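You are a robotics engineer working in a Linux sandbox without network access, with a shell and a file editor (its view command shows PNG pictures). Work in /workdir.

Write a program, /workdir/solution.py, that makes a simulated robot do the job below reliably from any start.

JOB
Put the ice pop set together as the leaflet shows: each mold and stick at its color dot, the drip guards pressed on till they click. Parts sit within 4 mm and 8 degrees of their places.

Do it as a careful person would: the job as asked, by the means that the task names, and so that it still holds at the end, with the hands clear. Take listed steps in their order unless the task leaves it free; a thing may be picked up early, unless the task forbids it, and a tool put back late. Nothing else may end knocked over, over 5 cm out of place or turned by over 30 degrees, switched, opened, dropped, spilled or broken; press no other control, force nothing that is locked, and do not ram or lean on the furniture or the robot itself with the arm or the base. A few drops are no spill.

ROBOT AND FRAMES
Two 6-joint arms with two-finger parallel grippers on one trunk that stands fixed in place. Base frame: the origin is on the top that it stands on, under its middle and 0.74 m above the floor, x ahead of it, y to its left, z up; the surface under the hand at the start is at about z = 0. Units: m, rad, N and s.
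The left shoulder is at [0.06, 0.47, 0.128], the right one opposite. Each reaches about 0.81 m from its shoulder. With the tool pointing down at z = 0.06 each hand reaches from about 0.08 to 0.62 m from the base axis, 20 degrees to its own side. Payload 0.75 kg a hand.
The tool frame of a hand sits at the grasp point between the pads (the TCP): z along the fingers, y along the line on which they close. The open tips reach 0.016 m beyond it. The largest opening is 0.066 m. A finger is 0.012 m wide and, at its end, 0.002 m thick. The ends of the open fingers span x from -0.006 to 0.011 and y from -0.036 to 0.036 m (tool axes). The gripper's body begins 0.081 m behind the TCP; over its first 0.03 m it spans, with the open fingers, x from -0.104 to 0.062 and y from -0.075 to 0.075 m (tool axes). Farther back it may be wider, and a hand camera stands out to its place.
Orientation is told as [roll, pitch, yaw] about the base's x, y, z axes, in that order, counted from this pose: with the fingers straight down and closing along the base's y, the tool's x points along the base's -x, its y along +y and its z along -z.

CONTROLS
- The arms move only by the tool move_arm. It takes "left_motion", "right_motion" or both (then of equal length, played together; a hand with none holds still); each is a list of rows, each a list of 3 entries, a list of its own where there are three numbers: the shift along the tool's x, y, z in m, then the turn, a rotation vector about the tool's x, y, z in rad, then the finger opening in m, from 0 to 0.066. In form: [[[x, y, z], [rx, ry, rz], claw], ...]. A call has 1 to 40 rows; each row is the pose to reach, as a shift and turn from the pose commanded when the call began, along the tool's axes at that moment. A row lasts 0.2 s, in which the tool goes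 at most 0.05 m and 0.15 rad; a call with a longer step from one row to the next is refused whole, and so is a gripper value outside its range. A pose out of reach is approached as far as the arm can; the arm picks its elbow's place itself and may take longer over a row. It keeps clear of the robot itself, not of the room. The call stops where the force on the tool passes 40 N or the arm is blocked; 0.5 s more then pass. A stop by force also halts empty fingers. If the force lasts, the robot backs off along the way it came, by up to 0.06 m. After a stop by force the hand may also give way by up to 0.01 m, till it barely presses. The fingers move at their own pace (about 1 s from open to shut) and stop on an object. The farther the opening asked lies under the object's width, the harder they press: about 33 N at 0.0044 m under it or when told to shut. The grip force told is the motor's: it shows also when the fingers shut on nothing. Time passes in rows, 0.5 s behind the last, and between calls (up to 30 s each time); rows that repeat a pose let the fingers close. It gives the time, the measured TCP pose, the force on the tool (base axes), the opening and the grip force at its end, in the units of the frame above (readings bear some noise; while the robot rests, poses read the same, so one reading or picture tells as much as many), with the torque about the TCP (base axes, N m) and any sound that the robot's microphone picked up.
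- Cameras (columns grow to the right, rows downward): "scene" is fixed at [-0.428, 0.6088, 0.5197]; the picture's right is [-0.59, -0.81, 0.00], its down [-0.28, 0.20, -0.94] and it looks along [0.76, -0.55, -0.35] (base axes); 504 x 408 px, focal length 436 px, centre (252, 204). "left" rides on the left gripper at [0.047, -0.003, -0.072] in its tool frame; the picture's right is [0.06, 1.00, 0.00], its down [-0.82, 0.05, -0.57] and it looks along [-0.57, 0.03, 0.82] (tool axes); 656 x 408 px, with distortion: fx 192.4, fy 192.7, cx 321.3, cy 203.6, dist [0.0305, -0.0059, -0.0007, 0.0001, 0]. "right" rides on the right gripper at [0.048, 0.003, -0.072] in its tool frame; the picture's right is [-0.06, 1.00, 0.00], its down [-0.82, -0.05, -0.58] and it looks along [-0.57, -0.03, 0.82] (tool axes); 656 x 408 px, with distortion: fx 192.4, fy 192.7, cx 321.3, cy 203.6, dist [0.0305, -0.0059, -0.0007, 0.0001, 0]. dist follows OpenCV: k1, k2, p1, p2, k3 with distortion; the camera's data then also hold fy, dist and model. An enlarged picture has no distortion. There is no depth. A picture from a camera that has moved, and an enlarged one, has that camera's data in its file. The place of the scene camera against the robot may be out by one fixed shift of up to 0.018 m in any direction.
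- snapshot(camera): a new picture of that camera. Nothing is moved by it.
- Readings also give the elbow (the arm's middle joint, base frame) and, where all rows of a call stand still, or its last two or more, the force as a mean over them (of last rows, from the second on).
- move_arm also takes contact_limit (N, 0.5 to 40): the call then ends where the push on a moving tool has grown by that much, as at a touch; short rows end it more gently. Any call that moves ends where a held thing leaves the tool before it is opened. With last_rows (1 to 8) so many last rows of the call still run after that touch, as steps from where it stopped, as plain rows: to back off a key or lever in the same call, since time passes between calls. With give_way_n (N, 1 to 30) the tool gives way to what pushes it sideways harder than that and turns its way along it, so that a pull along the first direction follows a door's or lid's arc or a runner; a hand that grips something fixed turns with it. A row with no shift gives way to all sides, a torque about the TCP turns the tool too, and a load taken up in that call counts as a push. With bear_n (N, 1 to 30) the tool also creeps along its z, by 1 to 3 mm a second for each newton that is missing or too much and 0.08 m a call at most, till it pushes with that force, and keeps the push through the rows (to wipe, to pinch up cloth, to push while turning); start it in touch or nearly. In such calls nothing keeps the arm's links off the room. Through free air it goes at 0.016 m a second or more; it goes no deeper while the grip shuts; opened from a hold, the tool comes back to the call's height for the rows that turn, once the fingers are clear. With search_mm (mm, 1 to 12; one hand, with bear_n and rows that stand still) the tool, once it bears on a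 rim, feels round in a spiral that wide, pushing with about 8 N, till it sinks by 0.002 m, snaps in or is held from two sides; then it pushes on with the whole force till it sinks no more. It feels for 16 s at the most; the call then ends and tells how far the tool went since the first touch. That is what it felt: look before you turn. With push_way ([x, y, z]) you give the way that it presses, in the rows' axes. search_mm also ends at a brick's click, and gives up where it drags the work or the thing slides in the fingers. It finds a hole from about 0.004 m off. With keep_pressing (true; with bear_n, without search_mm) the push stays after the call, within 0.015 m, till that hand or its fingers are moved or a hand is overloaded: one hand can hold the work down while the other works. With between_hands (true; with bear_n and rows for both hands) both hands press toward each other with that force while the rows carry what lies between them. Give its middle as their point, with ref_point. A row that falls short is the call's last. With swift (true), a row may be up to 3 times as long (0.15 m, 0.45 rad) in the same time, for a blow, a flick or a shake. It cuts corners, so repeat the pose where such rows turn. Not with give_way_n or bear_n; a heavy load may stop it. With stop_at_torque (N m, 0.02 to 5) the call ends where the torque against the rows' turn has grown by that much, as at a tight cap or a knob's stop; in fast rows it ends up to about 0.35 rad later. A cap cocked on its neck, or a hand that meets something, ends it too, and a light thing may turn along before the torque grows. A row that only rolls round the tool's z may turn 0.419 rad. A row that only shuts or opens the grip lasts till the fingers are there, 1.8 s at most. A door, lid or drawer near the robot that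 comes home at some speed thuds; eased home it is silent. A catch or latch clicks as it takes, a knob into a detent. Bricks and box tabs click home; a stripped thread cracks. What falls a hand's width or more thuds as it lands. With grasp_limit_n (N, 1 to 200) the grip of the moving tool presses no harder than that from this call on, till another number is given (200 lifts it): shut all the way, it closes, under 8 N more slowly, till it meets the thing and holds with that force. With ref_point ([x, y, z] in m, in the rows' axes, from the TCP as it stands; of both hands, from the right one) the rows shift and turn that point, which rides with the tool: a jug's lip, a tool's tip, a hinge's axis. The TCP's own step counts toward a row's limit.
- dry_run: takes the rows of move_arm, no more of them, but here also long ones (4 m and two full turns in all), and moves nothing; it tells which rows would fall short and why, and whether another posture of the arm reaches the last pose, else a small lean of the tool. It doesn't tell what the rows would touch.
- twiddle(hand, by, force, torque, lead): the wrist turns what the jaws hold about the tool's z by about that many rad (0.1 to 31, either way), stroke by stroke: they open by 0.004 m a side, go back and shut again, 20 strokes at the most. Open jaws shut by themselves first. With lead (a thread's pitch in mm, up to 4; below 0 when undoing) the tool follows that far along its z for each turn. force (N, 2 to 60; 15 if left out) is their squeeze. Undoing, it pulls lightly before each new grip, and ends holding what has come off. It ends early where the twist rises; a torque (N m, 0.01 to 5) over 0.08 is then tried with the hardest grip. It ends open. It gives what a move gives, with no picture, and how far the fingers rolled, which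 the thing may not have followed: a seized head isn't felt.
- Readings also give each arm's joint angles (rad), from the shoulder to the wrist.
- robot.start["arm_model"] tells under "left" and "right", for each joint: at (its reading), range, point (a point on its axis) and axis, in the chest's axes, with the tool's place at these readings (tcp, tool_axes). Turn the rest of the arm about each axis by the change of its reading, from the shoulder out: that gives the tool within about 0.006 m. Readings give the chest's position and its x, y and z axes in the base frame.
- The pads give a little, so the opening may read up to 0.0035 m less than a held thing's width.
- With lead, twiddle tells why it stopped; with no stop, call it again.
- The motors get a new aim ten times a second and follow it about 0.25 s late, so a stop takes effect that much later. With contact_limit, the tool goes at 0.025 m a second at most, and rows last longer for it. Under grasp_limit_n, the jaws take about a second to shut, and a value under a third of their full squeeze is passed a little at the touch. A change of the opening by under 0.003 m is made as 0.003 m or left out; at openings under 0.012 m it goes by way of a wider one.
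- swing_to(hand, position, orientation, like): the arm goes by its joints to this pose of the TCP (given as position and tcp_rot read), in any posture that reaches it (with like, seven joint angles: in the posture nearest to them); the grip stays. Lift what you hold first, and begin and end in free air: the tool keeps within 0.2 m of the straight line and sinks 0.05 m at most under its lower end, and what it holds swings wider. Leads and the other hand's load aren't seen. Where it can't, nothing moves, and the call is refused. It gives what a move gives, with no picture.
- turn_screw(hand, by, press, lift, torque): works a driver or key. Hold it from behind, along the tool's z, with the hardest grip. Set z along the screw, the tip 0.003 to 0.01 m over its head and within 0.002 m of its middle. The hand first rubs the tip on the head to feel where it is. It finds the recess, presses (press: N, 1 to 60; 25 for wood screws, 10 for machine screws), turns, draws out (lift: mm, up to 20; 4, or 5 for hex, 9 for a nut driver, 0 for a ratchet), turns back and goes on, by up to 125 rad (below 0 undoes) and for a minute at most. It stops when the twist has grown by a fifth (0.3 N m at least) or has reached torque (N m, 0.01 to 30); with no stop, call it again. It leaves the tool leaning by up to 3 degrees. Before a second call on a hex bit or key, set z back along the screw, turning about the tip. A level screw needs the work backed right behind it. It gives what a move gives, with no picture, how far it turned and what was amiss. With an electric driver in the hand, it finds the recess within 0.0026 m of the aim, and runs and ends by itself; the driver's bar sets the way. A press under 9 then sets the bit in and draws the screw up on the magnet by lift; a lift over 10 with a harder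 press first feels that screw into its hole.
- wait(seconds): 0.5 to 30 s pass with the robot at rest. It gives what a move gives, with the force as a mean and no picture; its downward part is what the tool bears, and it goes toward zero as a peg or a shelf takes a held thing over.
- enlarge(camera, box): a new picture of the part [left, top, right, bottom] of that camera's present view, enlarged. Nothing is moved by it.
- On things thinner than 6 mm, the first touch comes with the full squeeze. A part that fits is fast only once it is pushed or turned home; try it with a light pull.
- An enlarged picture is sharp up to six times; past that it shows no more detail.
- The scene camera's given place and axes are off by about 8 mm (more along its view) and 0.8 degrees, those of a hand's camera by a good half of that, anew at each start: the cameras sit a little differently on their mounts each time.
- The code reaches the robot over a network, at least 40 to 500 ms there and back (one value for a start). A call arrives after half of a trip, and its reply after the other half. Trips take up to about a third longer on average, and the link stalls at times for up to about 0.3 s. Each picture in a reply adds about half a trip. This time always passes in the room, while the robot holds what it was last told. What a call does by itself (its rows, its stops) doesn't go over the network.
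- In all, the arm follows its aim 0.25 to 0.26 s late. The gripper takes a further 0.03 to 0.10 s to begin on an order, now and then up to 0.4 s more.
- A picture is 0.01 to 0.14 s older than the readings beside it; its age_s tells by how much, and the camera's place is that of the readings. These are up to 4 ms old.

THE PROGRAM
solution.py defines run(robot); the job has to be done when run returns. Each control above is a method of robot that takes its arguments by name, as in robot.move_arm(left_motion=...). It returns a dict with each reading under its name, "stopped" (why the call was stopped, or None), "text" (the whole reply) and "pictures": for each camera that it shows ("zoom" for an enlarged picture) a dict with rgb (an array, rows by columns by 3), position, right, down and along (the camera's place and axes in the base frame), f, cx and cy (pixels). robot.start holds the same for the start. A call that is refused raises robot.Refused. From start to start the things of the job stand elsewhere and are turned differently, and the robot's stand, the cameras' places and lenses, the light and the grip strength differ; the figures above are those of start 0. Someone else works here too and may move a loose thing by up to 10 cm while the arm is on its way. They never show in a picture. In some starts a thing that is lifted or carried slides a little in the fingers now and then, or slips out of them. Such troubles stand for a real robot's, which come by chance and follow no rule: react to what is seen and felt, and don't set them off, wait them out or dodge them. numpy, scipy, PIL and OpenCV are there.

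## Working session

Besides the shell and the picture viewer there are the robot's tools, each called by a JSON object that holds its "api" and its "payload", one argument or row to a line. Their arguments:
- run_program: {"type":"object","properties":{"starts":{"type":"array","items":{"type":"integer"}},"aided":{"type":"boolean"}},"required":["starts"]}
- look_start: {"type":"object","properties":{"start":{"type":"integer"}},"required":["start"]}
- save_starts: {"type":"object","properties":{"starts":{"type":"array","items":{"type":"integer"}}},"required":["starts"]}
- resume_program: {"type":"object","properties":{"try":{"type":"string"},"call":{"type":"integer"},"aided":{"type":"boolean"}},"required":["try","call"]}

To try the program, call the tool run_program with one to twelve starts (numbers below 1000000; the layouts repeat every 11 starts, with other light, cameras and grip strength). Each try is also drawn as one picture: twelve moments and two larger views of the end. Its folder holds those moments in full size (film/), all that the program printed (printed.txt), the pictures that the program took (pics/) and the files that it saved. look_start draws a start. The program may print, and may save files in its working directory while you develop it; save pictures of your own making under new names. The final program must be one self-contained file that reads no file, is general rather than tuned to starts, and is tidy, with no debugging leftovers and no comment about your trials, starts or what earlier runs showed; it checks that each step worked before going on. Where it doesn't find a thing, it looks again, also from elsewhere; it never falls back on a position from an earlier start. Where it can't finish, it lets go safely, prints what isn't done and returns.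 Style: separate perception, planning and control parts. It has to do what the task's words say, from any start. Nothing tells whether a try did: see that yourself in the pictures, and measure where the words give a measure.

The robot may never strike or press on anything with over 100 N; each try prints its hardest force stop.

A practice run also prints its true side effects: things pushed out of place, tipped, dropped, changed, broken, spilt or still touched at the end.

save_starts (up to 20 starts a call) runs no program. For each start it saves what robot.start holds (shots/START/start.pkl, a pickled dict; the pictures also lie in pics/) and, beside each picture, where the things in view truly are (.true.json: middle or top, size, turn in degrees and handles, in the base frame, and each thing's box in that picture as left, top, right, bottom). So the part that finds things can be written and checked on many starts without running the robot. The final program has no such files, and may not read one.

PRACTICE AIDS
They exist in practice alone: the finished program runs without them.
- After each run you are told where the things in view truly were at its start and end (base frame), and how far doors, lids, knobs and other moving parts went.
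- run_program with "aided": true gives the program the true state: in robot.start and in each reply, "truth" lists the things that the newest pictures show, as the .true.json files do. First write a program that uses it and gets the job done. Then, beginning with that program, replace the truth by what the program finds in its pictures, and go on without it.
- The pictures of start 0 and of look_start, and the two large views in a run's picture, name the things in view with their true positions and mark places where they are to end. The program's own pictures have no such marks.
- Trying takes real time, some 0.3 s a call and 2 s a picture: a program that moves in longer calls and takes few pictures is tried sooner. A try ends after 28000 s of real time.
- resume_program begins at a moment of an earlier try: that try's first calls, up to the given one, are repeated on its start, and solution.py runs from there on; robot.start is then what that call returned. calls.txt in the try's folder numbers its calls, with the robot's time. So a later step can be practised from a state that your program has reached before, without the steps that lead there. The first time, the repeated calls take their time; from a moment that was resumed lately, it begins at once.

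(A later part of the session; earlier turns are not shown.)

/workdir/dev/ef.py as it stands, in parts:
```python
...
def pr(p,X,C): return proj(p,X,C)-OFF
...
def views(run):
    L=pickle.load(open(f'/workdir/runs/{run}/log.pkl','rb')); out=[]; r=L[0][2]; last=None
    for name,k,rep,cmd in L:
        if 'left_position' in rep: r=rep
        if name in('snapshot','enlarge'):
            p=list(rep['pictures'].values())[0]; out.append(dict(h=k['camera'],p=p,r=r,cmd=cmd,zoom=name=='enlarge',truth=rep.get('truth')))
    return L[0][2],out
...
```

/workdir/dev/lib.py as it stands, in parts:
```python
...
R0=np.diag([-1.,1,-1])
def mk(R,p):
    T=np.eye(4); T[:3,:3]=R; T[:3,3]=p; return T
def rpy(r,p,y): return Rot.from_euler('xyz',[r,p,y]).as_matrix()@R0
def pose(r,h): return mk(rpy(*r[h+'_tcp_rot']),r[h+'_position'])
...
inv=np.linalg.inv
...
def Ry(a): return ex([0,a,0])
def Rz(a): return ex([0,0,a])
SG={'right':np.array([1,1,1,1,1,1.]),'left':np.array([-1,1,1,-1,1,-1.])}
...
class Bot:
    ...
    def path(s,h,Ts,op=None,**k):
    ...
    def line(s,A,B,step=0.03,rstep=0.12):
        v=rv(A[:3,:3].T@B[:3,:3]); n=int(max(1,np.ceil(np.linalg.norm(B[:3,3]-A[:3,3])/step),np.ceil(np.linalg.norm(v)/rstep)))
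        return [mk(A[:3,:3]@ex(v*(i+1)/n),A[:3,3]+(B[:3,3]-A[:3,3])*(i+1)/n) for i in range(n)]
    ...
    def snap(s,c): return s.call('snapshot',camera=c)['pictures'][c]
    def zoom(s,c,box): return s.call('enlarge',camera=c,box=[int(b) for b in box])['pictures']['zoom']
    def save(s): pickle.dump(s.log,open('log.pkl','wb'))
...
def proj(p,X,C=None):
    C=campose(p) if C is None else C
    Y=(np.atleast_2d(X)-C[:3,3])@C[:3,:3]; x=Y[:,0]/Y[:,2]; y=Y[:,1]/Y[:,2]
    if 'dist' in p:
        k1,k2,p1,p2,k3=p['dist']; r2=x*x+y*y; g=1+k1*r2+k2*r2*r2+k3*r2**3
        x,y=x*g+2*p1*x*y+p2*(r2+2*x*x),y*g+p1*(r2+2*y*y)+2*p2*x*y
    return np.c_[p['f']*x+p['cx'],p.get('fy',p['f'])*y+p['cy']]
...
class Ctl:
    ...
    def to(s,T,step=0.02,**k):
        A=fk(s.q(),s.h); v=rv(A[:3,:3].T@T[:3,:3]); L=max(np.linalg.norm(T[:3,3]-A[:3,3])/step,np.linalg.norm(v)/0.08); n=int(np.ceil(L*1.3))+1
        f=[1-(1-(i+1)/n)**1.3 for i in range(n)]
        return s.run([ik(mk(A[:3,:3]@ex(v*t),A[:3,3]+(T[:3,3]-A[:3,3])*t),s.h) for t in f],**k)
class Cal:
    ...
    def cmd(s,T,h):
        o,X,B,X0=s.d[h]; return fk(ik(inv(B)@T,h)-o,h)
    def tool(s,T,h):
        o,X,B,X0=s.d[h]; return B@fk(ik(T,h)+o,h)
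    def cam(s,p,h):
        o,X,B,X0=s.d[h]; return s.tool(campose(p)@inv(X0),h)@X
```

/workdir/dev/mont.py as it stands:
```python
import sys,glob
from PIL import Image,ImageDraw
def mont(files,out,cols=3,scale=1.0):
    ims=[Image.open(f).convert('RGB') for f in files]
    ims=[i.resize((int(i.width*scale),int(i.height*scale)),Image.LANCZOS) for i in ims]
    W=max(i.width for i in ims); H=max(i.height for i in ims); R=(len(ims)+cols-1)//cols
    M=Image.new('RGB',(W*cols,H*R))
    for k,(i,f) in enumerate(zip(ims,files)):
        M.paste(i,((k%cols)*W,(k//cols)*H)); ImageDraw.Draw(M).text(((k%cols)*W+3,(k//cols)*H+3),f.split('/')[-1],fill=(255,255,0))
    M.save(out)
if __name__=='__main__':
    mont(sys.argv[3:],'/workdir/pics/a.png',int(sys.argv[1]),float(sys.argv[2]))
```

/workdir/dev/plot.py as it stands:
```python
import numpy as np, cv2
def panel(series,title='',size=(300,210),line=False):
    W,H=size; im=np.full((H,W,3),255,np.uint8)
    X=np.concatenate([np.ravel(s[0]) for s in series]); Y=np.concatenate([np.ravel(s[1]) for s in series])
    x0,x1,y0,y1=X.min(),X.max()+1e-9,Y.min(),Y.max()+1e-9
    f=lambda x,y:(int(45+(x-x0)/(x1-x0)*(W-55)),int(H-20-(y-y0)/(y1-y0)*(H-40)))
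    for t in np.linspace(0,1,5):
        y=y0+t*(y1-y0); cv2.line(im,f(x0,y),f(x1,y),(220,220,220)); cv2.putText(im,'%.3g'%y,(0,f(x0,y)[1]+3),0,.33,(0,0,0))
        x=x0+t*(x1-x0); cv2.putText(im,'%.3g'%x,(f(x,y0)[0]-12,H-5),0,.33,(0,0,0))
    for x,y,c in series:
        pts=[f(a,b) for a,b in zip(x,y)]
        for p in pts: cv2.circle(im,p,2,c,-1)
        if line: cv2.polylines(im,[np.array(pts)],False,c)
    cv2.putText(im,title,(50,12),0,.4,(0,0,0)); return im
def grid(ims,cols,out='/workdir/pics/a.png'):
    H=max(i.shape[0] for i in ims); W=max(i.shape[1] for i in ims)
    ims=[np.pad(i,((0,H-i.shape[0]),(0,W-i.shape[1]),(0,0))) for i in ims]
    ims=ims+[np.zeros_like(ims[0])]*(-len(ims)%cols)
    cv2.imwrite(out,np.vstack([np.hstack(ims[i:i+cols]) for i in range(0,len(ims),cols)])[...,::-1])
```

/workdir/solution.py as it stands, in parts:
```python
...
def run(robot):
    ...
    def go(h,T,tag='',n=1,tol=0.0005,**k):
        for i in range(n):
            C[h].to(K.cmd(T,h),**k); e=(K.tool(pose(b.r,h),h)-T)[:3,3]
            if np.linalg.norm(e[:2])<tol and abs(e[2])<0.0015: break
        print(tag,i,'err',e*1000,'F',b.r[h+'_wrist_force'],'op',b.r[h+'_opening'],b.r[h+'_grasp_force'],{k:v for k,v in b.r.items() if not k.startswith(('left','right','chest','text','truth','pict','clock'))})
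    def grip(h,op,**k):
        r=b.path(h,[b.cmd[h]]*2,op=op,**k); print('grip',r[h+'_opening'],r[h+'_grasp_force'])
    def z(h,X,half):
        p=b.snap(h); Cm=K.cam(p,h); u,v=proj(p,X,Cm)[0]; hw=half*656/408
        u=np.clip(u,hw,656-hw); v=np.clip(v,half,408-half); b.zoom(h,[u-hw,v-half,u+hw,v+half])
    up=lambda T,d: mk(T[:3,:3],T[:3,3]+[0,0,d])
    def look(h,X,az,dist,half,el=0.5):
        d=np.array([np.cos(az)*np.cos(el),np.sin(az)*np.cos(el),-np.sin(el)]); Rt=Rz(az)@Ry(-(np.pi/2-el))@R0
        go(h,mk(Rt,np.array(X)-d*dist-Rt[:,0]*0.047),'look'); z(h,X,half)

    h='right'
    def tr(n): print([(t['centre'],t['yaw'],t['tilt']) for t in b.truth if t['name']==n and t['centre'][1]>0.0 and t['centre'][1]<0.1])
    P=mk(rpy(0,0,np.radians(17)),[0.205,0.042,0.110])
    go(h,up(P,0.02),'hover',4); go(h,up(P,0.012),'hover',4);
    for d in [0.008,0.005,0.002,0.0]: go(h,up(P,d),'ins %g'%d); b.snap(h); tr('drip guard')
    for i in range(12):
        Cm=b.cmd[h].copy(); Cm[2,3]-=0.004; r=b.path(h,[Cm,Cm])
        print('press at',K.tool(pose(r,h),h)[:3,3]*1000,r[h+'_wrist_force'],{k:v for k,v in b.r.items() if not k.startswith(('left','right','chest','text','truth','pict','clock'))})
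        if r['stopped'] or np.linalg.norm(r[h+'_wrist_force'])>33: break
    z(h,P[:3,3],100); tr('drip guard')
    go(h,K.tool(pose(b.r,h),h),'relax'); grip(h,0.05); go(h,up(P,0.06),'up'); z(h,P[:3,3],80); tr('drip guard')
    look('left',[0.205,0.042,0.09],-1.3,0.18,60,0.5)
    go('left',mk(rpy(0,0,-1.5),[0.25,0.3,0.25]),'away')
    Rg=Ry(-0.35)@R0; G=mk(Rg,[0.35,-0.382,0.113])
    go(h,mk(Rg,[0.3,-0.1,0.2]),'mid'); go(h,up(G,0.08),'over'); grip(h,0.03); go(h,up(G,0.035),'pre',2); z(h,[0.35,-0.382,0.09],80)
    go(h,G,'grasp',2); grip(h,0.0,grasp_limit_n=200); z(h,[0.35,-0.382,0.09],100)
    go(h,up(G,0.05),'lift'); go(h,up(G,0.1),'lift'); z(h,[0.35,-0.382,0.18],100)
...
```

View /workdir/pics/a.png

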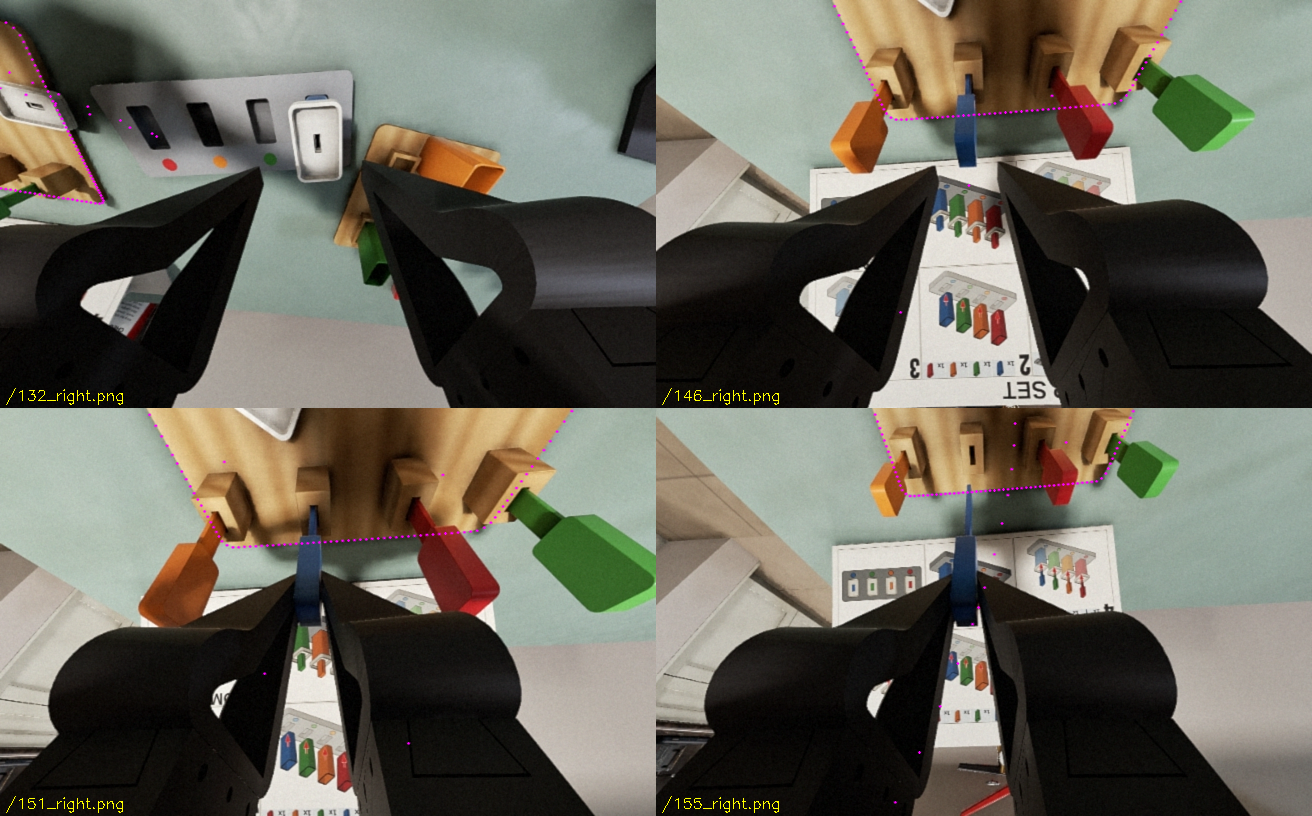

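```bash
cd /workdir; sed -n '120,134p' runs/009_start0/calls.txt | tr '\n' ';'; wc -l runs/009_start0/calls.txt; tail -22 runs/009_start0/calls.txt | tr '\n' ';'
```

```text
120 185.7 s move_arm;121 185.7 s snapshot;122 185.8 s enlarge;123 187.8 s move_arm;124 189.4 s move_arm;125 190.8 s move_arm;126 190.8 s snapshot;127 190.9 s enlarge;128 193.1 s move_arm;129 195.3 s move_arm;130 195.4 s snapshot;131 195.5 s enlarge;132 200.5 s move_arm;133 202.2 s move_arm;134 209.0 s move_arm;139 runs/009_start0/calls.txt
118 182.0 s move_arm;119 184.0 s move_arm;120 185.7 s move_arm;121 185.7 s snapshot;122 185.8 s enlarge;123 187.8 s move_arm;124 189.4 s move_arm;125 190.8 s move_arm;126 190.8 s snapshot;127 190.9 s enlarge;128 193.1 s move_arm;129 195.3 s move_arm;130 195.4 s snapshot;131 195.5 s enlarge;132 200.5 s move_arm;133 202.2 s move_arm;134 209.0 s move_arm;135 209.0 s snapshot;136 209.1 s enlarge;137 210.1 s move_arm;138 210.2 s snapshot;139 210.3 s enlarge;
```

```bash
cd /workdir; python3 - <<'E'
s=open('solution.py').read()
head=s[:s.index("    h='right'\n    def tr")]
body='''
    h='right'
    def tr():
        b.snap(h); print('   ',[(t['name'][-5:],t['centre'],t['yaw'],t['tilt']) for t in b.truth if t['name']=='stick board' or (t['name']=='ice pop stick' and abs(t['centre'][1]+0.38)<0.025)])
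    tr()
    Rg=Ry(-0.35)@R0; G=mk(Rg,[0.35,-0.382,0.113])
    for d in [0.002,0.005,0.01,0.015,0.02,0.025,0.03,0.035,0.04,0.05]: go(h,up(G,d),'lift %g'%d); tr()
    b.save()
'''
open('solution.py','w').write(head+body)
E
```

```text
(no output)
```

{"api": "resume_program", "payload": {
  "try": "runs/009_start0",
  "call": 125,
  "aided": true
}}

```text
start 0: the program ran to its end; ended at 208 s after 21 calls; force stops 0; side effects: pop stick blue is still touched; picture: runs/010_start0/film.png
truly, at the start (base frame, m): ice pop stand middle [0.239, -0.045, 0.009], turned 107.0 degrees; ice pop mold middle [0.472, 0.3, 0.012], turned -170.0 degrees; ice pop stick middle [0.35, -0.318, 0.064], turned -90.0 degrees; ice pop mold middle [0.216, 0.189, 0.053], turned 94.0 degrees; ice pop stick middle [0.35, -0.444, 0.064], turned -90.0 degrees; ice pop mold middle [0.352, 0.158, 0.053], turned -90.0 degrees; ice pop stick middle [0.35, -0.256, 0.064], turned -90.0 degrees; ice pop mold middle [0.275, 0.279, 0.053], turned -139.0 degrees; ice pop stick middle [0.35, -0.382, 0.064], turned -90.0 degrees; drip guard middle [0.262, -0.239, 0.017], turned -179.0 degrees; drip guard middle [0.245, -0.319, 0.017], turned -90.0 degrees; drip guard middle [0.285, -0.392, 0.017], turned -124.0 degrees; drip guard middle [0.201, -0.481, 0.013], turned -109.0 degrees; stick board middle [0.295, -0.35, 0.022], turned -90.0 degrees; leaflet middle [0.554, -0.396, 0.133], turned -89.0 degrees; mold board middle [0.3, 0.2, 0.012], turned -90.0 degrees
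truly, at the end (base frame, m): ice pop stand middle [0.24, -0.043, 0.009], turned 107.0 degrees; ice pop mold middle [0.472, 0.3, 0.012], turned -170.0 degrees; ice pop stick middle [0.349, -0.318, 0.064], turned -90.0 degrees; ice pop mold middle [0.216, 0.189, 0.053], turned 94.0 degrees; ice pop stick middle [0.349, -0.445, 0.064], turned -90.0 degrees; ice pop mold middle [0.352, 0.158, 0.053], turned -90.0 degrees; ice pop stick middle [0.35, -0.256, 0.064], turned -90.0 degrees; ice pop mold middle [0.206, 0.044, 0.049], turned 107.0 degrees; ice pop stick middle [0.349, -0.384, 0.114], turned -90.0 degrees; drip guard middle [0.262, -0.239, 0.017], turned -179.0 degrees; drip guard middle [0.206, 0.044, 0.096], turned -73.0 degrees; drip guard middle [0.284, -0.392, 0.017], turned -124.0 degrees; drip guard middle [0.201, -0.482, 0.013], turned -108.0 degrees; stick board middle [0.294, -0.35, 0.022], turned -90.0 degrees; leaflet middle [0.554, -0.396, 0.133], turned -89.0 degrees; mold board middle [0.3, 0.2, 0.012], turned -90.0 degrees
    [('stick', [0.35, -0.382, 0.064], -90.0, 2), ('board', [0.295, -0.35, 0.022], -90.0, 0)]
lift 0.002 0 err [-0.3  0.2 -0.9] F [2.7, 1.0, -2.2] op 0.009 32.6 {'stopped': None}
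    [('stick', [0.349, -0.382, 0.065], -90.0, 1), ('board', [0.295, -0.35, 0.022], -90.0, 0)]
lift 0.005 0 err [-0.2  0.3 -0.9] F [2.0, 1.2, -4.1] op 0.009 32.8 {'stopped': None}
    [('stick', [0.349, -0.382, 0.068], -90.0, 1), ('board', [0.295, -0.35, 0.022], -90.0, 0)]
lift 0.01 0 err [0.  0.3 0. ] F [2.6, 0.8, -1.3] op 0.009 33.1 {'stopped': None}
    [('stick', [0.349, -0.382, 0.074], -89.0, 1), ('board', [0.294, -0.35, 0.022], -90.0, 0)]
lift 0.015 0 err [ 0.   0.3 -0.1] F [3.5, -0.5, -0.7] op 0.009 32.6 {'stopped': None}
    [('stick', [0.35, -0.382, 0.078], -90.0, 1), ('board', [0.294, -0.35, 0.022], -90.0, 0)]
lift 0.02 0 err [-0.6  0.   0. ] F [-0.1, 2.0, -3.1] op 0.0088 32.5 {'stopped': None}
    [('stick', [0.349, -0.382, 0.083], -90.0, 1), ('board', [0.294, -0.35, 0.022], -90.0, 0)]
lift 0.025 0 err [-0.5  0.3 -0.4] F [3.6, 1.1, -0.6] op 0.0088 32.5 {'stopped': None}
    [('stick', [0.349, -0.382, 0.088], -90.0, 1), ('board', [0.294, -0.35, 0.022], -90.0, 0)]
lift 0.03 0 err [-0.5 -0.5  0.3] F [1.1, 2.2, -2.8] op 0.0088 32.6 {'stopped': None}
    [('stick', [0.349, -0.383, 0.094], -90.0, 1), ('board', [0.294, -0.35, 0.022], -90.0, 0)]
lift 0.035 0 err [-0.2 -0.2 -0.1] F [2.5, 0.7, -0.2] op 0.0088 32.8 {'stopped': None}
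    [('stick', [0.349, -0.383, 0.098], -89.0, 1), ('board', [0.294, -0.35, 0.022], -90.0, 0)]
lift 0.04 0 err [-0.  -0.2  0.1] F [-0.7, 0.2, -3.5] op 0.0088 33.1 {'stopped': None}
    [('stick', [0.35, -0.383, 0.104], -90.0, 0), ('board', [0.294, -0.35, 0.022], -90.0, 0)]
lift 0.05 0 err [-0.1 -0.9  0.6] F [0.4, -0.2, -1.0] op 0.0088 33.2 {'stopped': None}
    [('stick', [0.349, -0.384, 0.114], -90.0, 0), ('board', [0.294, -0.35, 0.022], -90.0, 0)]
```

```bash
cd /workdir
python3 - <<'E'
s=open('solution.py').read()
head=s[:s.index("    h='right'\n    def tr")]
body='''
    h='right'
    def tr(n): print([(t['centre'],t['yaw'],t['tilt']) for t in b.truth if t['name']==n and t['centre'][1]>0.0 and t['centre'][1]<0.1])
    Rg=Ry(-0.35)@R0; G=mk(Rg,[0.35,-0.382,0.113])
    go(h,up(G,0.045),'slow lift',step=0.004); b.snap(h); print([t for t in b.truth if t['name']=='stick board'])
    go(h,up(G,0.1),'lift'); z(h,[0.35,-0.382,0.18],60)
    go(h,mk(Rg,[0.28,-0.1,0.24]),'show',2)
    look('left',[0.28,-0.1,0.19],-1.3,0.22,70,0.3)
    z('left',[0.28,-0.1,0.15],25); z('left',[0.28,-0.1,0.22],30)
    go(h,mk(Rz(1.5)@Rg,[0.28,-0.1,0.24]),'show',2); z('left',[0.28,-0.1,0.19],70); z('left',[0.28,-0.1,0.15],25); z('left',[0.28,-0.1,0.22],30)
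    go('left',mk(rpy(0,0,-1.5),[0.25,0.3,0.25]),'away')
    P=mk(Rz(np.radians(17))@Rg,[0.206,0.044,0.097+0.035])
    go(h,up(P,0.1),'over'); z(h,P[:3,3],100); go(h,up(P,0.076),'hover',5); z(h,P[:3,3]-[0,0,.02],50)
    for d in [0.072,0.068,0.064,0.06,0.04,0.02,0.005,0,-0.005]: go(h,up(P,d),'ins %g'%d,step=0.004); b.snap(h); tr('ice pop stick')
    grip(h,0.03); go(h,up(P,0.06),'up'); z(h,P[:3,3],80); tr('ice pop stick'); grip(h,0.066)
    go(h,mk(R0,[0.3,-0.1,0.2]),'show',2)
    look('left',[0.3,-0.1,0.27],-1.45,0.3,90,0.0)
    for a in [1.57,-0.8,0.8]:
        go(h,mk(Rz(a)@R0,[0.3,-0.1,0.2]),'show',2); z('left',[0.3,-0.1,0.27],90)
    go('left',mk(rpy(0,0,-1.5),[0.25,0.3,0.25]),'away')
    b.save()
'''
open('solution.py','w').write(head+body)
E
```

```text
(no output)
```

{"api": "resume_program", "payload": {
  "try": "runs/009_start0",
  "call": 125,
  "aided": true
}}

```text
start 0: the program crashed; ended at 282 s after 64 calls; force stops 0; side effects: none; picture: runs/011_start0/film.png
truly, at the start (base frame, m): ice pop stand middle [0.239, -0.045, 0.009], turned 107.0 degrees; ice pop mold middle [0.472, 0.3, 0.012], turned -170.0 degrees; ice pop stick middle [0.35, -0.318, 0.064], turned -90.0 degrees; ice pop mold middle [0.216, 0.189, 0.053], turned 94.0 degrees; ice pop stick middle [0.35, -0.444, 0.064], turned -90.0 degrees; ice pop mold middle [0.352, 0.158, 0.053], turned -90.0 degrees; ice pop stick middle [0.35, -0.256, 0.064], turned -90.0 degrees; ice pop mold middle [0.275, 0.279, 0.053], turned -139.0 degrees; ice pop stick middle [0.35, -0.382, 0.064], turned -90.0 degrees; drip guard middle [0.262, -0.239, 0.017], turned -179.0 degrees; drip guard middle [0.245, -0.319, 0.017], turned -90.0 degrees; drip guard middle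 [0.285, -0.392, 0.017], turned -124.0 degrees; drip guard middle [0.201, -0.481, 0.013], turned -109.0 degrees; stick board middle [0.295, -0.35, 0.022], turned -90.0 degrees; leaflet middle [0.554, -0.396, 0.133], turned -89.0 degrees; mold board middle [0.3, 0.2, 0.012], turned -90.0 degrees
truly, at the end (base frame, m): ice pop stand middle [0.24, -0.043, 0.009], turned 107.0 degrees; ice pop mold middle [0.472, 0.3, 0.012], turned -170.0 degrees; ice pop stick middle [0.348, -0.297, 0.064], turned -87.0 degrees; ice pop mold middle [0.216, 0.189, 0.053], turned 94.0 degrees; ice pop stick middle [0.354, -0.423, 0.064], turned -87.0 degrees; ice pop mold middle [0.352, 0.158, 0.053], turned -90.0 degrees; ice pop stick middle [0.345, -0.237, 0.064], turned -87.0 degrees; ice pop mold middle [0.206, 0.044, 0.049], turned 107.0 degrees; ice pop stick middle [0.206, 0.044, 0.085], turned -73.0 degrees; drip guard middle [0.256, -0.223, 0.017], turned -177.0 degrees; drip guard middle [0.206, 0.044, 0.096], turned -73.0 degrees; drip guard middle [0.286, -0.375, 0.017], turned -122.0 degrees; drip guard middle [0.204, -0.473, 0.009], turned -111.0 degrees; stick board middle [0.294, -0.332, 0.022], turned -87.0 degrees; mold board middle [0.3, 0.2, 0.012], turned -90.0 degrees; leaflet middle [0.554, -0.396, 0.133], turned -89.0 degrees
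-0.3  0.9] F [-0.5, -4.6, -3.9] op 0.0088 33.1 {'stopped': None}
[([0.206, 0.042, 0.148], -73.0, 0)]
ins 0.06 0 err [-0.4  0.3 -0.9] F [1.5, 6.1, 2.1] op 0.0088 33.1 {'stopped': None}
[([0.205, 0.043, 0.142], -73.0, 0)]
ins 0.04 0 err [ 0.3 -0.7  0.2] F [0.9, 4.0, -1.3] op 0.0088 32.7 {'stopped': None}
[([0.206, 0.042, 0.123], -73.0, 0)]
ins 0.02 0 err [ 0.6 -1.3  3.4] F [-1.3, -9.8, -4.1] op 0.0088 33.1 {'stopped': None}
[([0.206, 0.041, 0.106], -73.0, 0)]
ins 0.005 0 err [-0.4  0.9  0.9] F [0.5, 7.3, 1.7] op 0.0088 33.1 {'stopped': None}
[([0.206, 0.044, 0.089], -73.0, 0)]
ins 0 0 err [-0.1  0.1  2.3] F [-1.7, -6.8, -2.2] op 0.0088 32.6 {'stopped': None}
[([0.206, 0.043, 0.085], -73.0, 0)]
ins -0.005 0 err [-0.3  2.3  6.9] F [1.1, 11.3, 11.9] op 0.0088 32.7 {'stopped': None}
[([0.206, 0.045, 0.085], -73.0, 1)]
grip 0.0298 0.0
up 0 err [-0.9 -1.3 -4.7] F [-0.6, -6.1, -3.1] op 0.0298 0.0 {'stopped': None}
[([0.206, 0.044, 0.085], -73.0, 0)]
grip 0.0658 0.0
show 1 err [-0.3 -0.1 -0.4] F [-0.5, -2.1, -3.8] op 0.0658 0.1 {'stopped': None}
look 0 err [ 0.3 -0.3  0.1] F [0.0, -1.3, -1.1] op 0.0659 0.1 {'stopped': None}
show 0 err [-0.2 -0.4 -0.2] F [2.5, 3.9, 1.2] op 0.0658 0.1 {'stopped': None}
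Traceback (most recent call last):
  File "solution.py", line 40, in run
    go(h,mk(Rz(a)@R0,[0.3,-0.1,0.2]),'show',2); z('left',[0.3,-0.1,0.27],90)
    ~~^^^^^^^^^^^^^^^^^^^^^^^^^^^^^^^^^^^^^^^^
  File "solution.py", line 8, in go
    C[h].to(K.cmd(T,h),**k); e=(K.tool(pose(b.r,h),h)-T)[:3,3]
    ~~~~~~~^^^^^^^^^^^^^^^^
  File "/workdir/dev/lib.py", line 112, in to
    return s.run([ik(mk(A[:3,:3]@ex(v*t),A[:3,3]+(T[:3,3]-A[:3,3])*t),s.h) for t in f],**k)
           ~~~~~^^^^^^^^^^^^^^^^^^^^^^^^^^^^^^^^^^^^^^^^^^^^^^^^^^^^^^^^^^^^^^^^^^^^^^^^^^^
  File "/workdir/dev/lib.py", line 106, in run
    r=s.b.path(s.h,[fk(x,s.h) for x in rows],**k)
  File "/workdir/dev/lib.py", line 54, in path
    r=s.call('move_arm',**{h+'_motion':rows},**k)
  File "/workdir/dev/lib.py", line 43, in call
    r=getattr(s.robot,name)(**k)
Refused: the rows must be a list of 1 to 40 entries
```

```bash
cd /workdir; head -14 runs/011_start0/printed.txt | cut -c1-220;  python3 dev/mont.py 4 0.75 $(ls runs/011_start0/pics/*_zoom.png | tail -12)
```

```text
slow lift 0 err [-1.   0.  -1.7] F [3.0, -0.6, -0.4] op 0.009 33.3 {'stopped': None}
[{'name': 'stick board', 'centre': [0.295, -0.35, 0.022], 'size': [0.24, 0.2, 0.043], 'yaw': -90.0, 'tilt': 0, 'foot_top_z': [0.0, 0.043]}]
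lift 0 err [-0.7  0.4 -0.2] F [0.8, 0.6, -2.0] op 0.009 33.1 {'stopped': None}
show 1 err [0.2 0.8 0.2] F [2.7, 3.8, 3.9] op 0.0088 33.7 {'stopped': None}
look 0 err [-1.6 -0.   1.2] F [0.5, 0.8, 0.6] op 0.0659 0.1 {'stopped': None}
show 1 err [ 0.9 -0.5  0. ] F [1.2, 0.0, 0.4] op 0.0088 33.0 {'stopped': None}
away 0 err [ 0.7 -0.1 -0.7] F [0.8, 0.6, -1.0] op 0.0659 0.1 {'stopped': None}
over 0 err [-0.2  0.2 -0.7] F [2.2, 6.2, 3.6] op 0.0088 33.2 {'stopped': None}
hover 3 err [-0.1 -0.3 -1. ] F [1.2, 3.1, -1.9] op 0.0088 32.7 {'stopped': None}
ins 0.072 0 err [ 0.5 -0.9  0.5] F [-0.2, -1.7, -4.1] op 0.0088 33.1 {'stopped': None}
[([0.206, 0.042, 0.155], -73.0, 0)]
ins 0.068 0 err [-0.1 -0.5  2. ] F [1.5, 13.2, 4.5] op 0.0088 32.9 {'stopped': None}
[([0.206, 0.042, 0.153], -73.0, 0)]
ins 0.064 0 err [ 0.  -0.3  0.9] F [-0.5, -4.6, -3.9] op 0.0088 33.1 {'stopped': None}
```

View /workdir/pics/a.png

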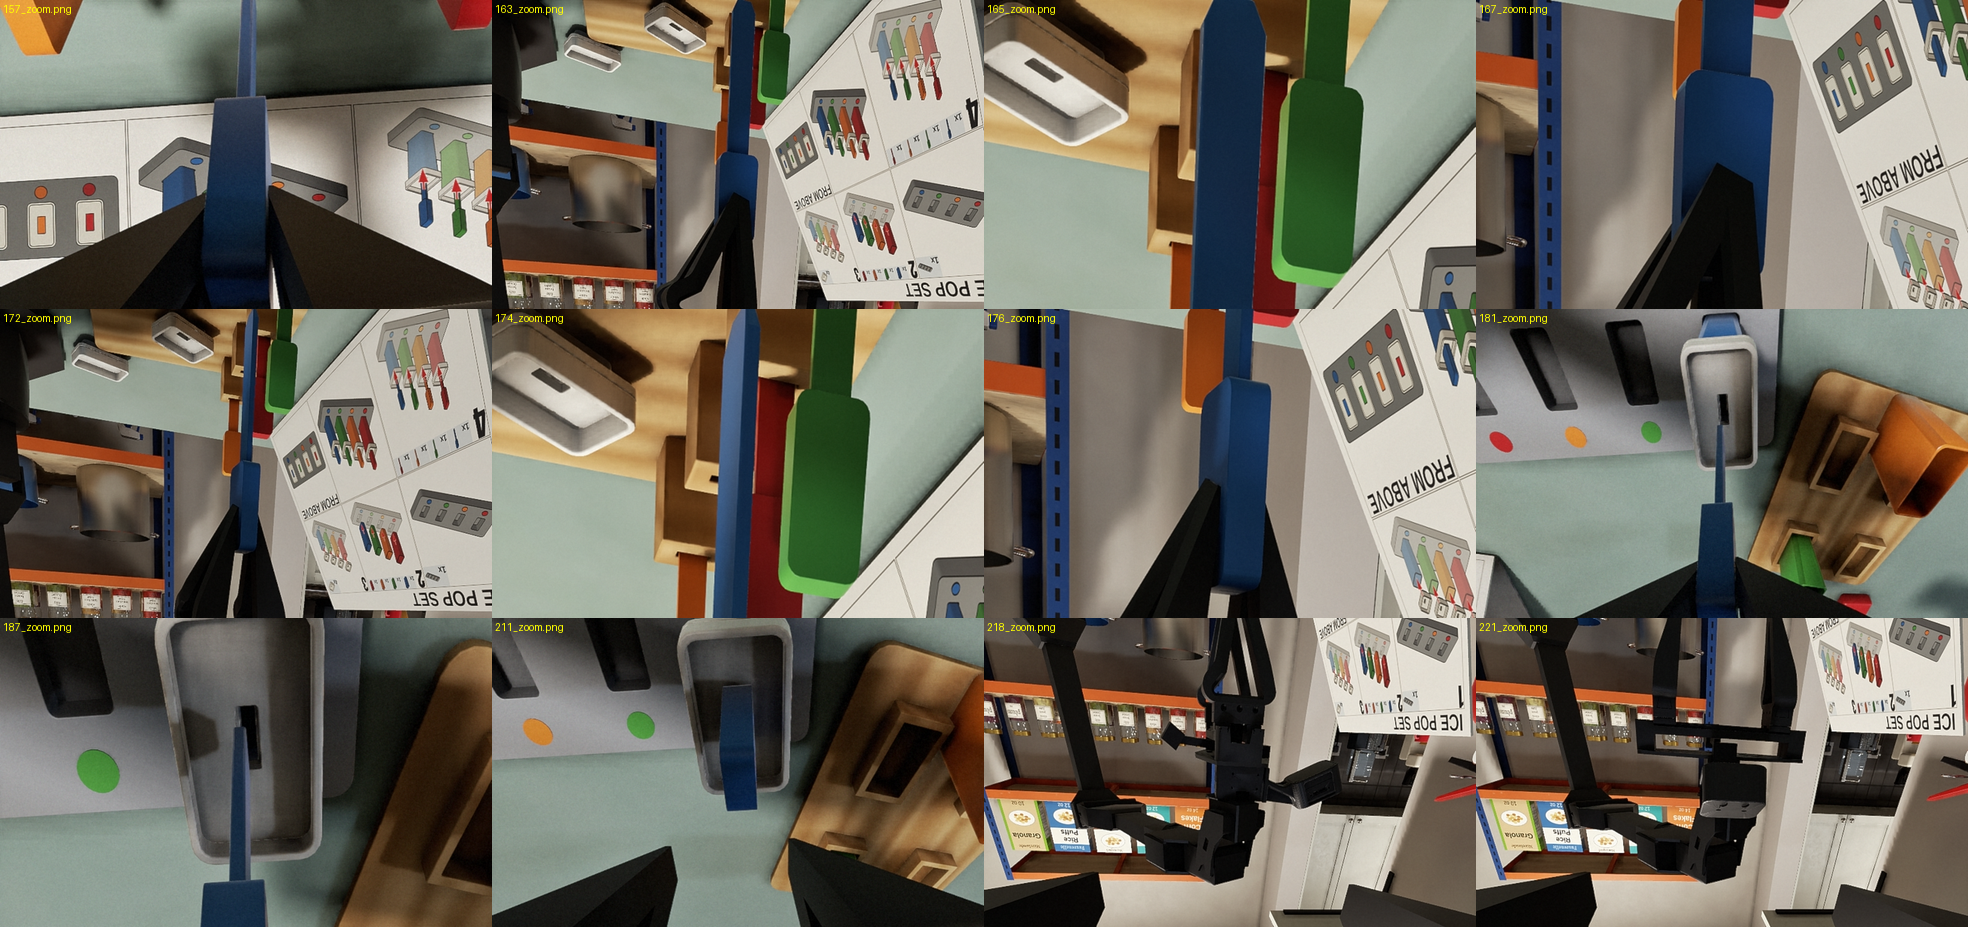

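```bash
cd /workdir
cat > solution.py <<'E'
import sys; sys.path.insert(0,'/workdir/dev')
from lib import *
np.set_printoptions(precision=1,suppress=True,linewidth=150)
def run(robot):
    b=Bot(robot); K=Cal('start0'); C={h:Ctl(b,h) for h in SG}
    def go(h,T,n=1,**k):
        for i in range(n): C[h].to(K.cmd(T,h),**k)
    def grip(h,op,**k): r=b.path(h,[b.cmd[h]]*2,op=op,**k)
    def z(h,X,half):
        p=b.snap(h); Cm=K.cam(p,h); u,v=proj(p,X,Cm)[0]; hw=half*656/408
        u=np.clip(u,hw,656-hw); v=np.clip(v,half,408-half); b.zoom(h,[u-hw,v-half,u+hw,v+half])
    h='right'
    go(h,mk(R0,[0.3,-0.2,0.2]))
    az=-np.pi/2; Rt=Rz(az)@Ry(-1.25)@R0
    go('left',mk(Rz(az)@R0,[0.3,0.2,0.25])); go('left',mk(Rt,[0.3,0.1,0.3]),2)
    for a in [0,1.57,0.8,-0.8]:
        if a==-0.8: go(h,mk(R0,[0.3,-0.2,0.2]))
        go(h,mk(Rz(a)@R0,[0.3,-0.2,0.2]),2); z('left',[0.3,-0.2,0.29],85);  z('left',[0.3,-0.2,0.235],40)
    for op in [0.066,0.036,0.01]:
        grip('left',op); b.snap('left'); b.zoom('left',[200,130,440,280])
    b.save()
E
```

```text
(no output)
```

{"api": "run_program", "payload": {
  "starts": [0],
  "aided": true
}}

```text
start 0: the program ran to its end; ended at 51 s after 38 calls; force stops 0; side effects: none; picture: runs/012_start0/film.png
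truly, at the start (base frame, m): ice pop stand middle [0.239, -0.045, 0.009], turned 107.0 degrees; ice pop mold middle [0.472, 0.3, 0.012], turned -170.0 degrees; ice pop stick middle [0.35, -0.318, 0.064], turned -90.0 degrees; ice pop mold middle [0.216, 0.189, 0.053], turned 94.0 degrees; ice pop stick middle [0.35, -0.444, 0.064], turned -90.0 degrees; ice pop mold middle [0.352, 0.158, 0.053], turned -90.0 degrees; ice pop stick middle [0.35, -0.256, 0.064], turned -90.0 degrees; ice pop mold middle [0.275, 0.279, 0.053], turned -139.0 degrees; ice pop stick middle [0.35, -0.382, 0.064], turned -90.0 degrees; drip guard middle [0.262, -0.239, 0.017], turned -179.0 degrees; drip guard middle [0.245, -0.319, 0.017], turned -90.0 degrees; drip guard middle [0.285, -0.392, 0.017], turned -124.0 degrees; drip guard middle [0.201, -0.481, 0.013], turned -109.0 degrees; stick board middle [0.295, -0.35, 0.022], turned -90.0 degrees; leaflet middle [0.554, -0.396, 0.133], turned -89.0 degrees; mold board middle [0.3, 0.2, 0.012], turned -90.0 degrees
truly, at the end (base frame, m): ice pop stand middle [0.239, -0.045, 0.009], turned 107.0 degrees; ice pop mold middle [0.472, 0.3, 0.012], turned -170.0 degrees; ice pop stick middle [0.35, -0.318, 0.064], turned -90.0 degrees; ice pop mold middle [0.216, 0.189, 0.053], turned 94.0 degrees; ice pop stick middle [0.35, -0.444, 0.064], turned -90.0 degrees; ice pop mold middle [0.352, 0.158, 0.053], turned -90.0 degrees; ice pop stick middle [0.35, -0.256, 0.064], turned -90.0 degrees; ice pop mold middle [0.275, 0.279, 0.053], turned -139.0 degrees; ice pop stick middle [0.35, -0.382, 0.064], turned -90.0 degrees; drip guard middle [0.262, -0.239, 0.017], turned -179.0 degrees; drip guard middle [0.245, -0.319, 0.017],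 turned -90.0 degrees; drip guard middle [0.285, -0.392, 0.017], turned -124.0 degrees; drip guard middle [0.201, -0.481, 0.013], turned -109.0 degrees; stick board middle [0.295, -0.35, 0.022], turned -90.0 degrees; mold board middle [0.3, 0.2, 0.012], turned -90.0 degrees; leaflet middle [0.554, -0.396, 0.133], turned -89.0 degrees
```

```bash
cd /workdir/dev; cat > t7.py <<'E'
from ef import *
from plot import grid
import glob
K=Cal('start0'); run=sorted(glob.glob('/workdir/runs/*_start0'))[-1].split('/')[-1]; print(run)
st,V=views(run); Z=[v for v in V if v['zoom']]; ims=[]
for v,ax in [(Z[0],0),(Z[2],1)]:
    p=v['p']; C=K.cam(p,'left'); T=K.tool(pose(v['r'],'right'),'right')
    a=np.arange(-130,130,1/3)/1000; zz=np.arange(-250,30,1/3)/1000; A,Zz=np.meshgrid(a,zz)
    P=np.zeros(A.shape+(3,)); P[...,ax]=A; P[...,2]=Zz
    u=pr(p,P.reshape(-1,3)@T[:3,:3].T+T[:3,3],C).reshape(A.shape+(2,)).astype(np.float32)
    im=cv2.remap((255*(p['rgb']/255.)**0.6).astype(np.uint8),u[...,0],u[...,1],cv2.INTER_CUBIC)
    for x in range(-120,130,20): cv2.line(im,((x+130)*3,0),((x+130)*3,900),(0,255,255),1); cv2.putText(im,str(x),((x+130)*3+2,12),0,.4,(255,0,0))
    for z in range(-240,30,20): cv2.line(im,(0,(z+250)*3),(900,(z+250)*3),(0,255,255),1); cv2.putText(im,str(z),(2,(z+250)*3-2),0,.4,(255,0,0))
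    ims.append(im); print((inv(T)@C)[:3,3])
grid(ims,2)
E
python3 t7.py
```

```text
012_start0
[ 0.0010846   0.37767836 -0.08326677]
[-0.37799849  0.00145083 -0.08306297]
```

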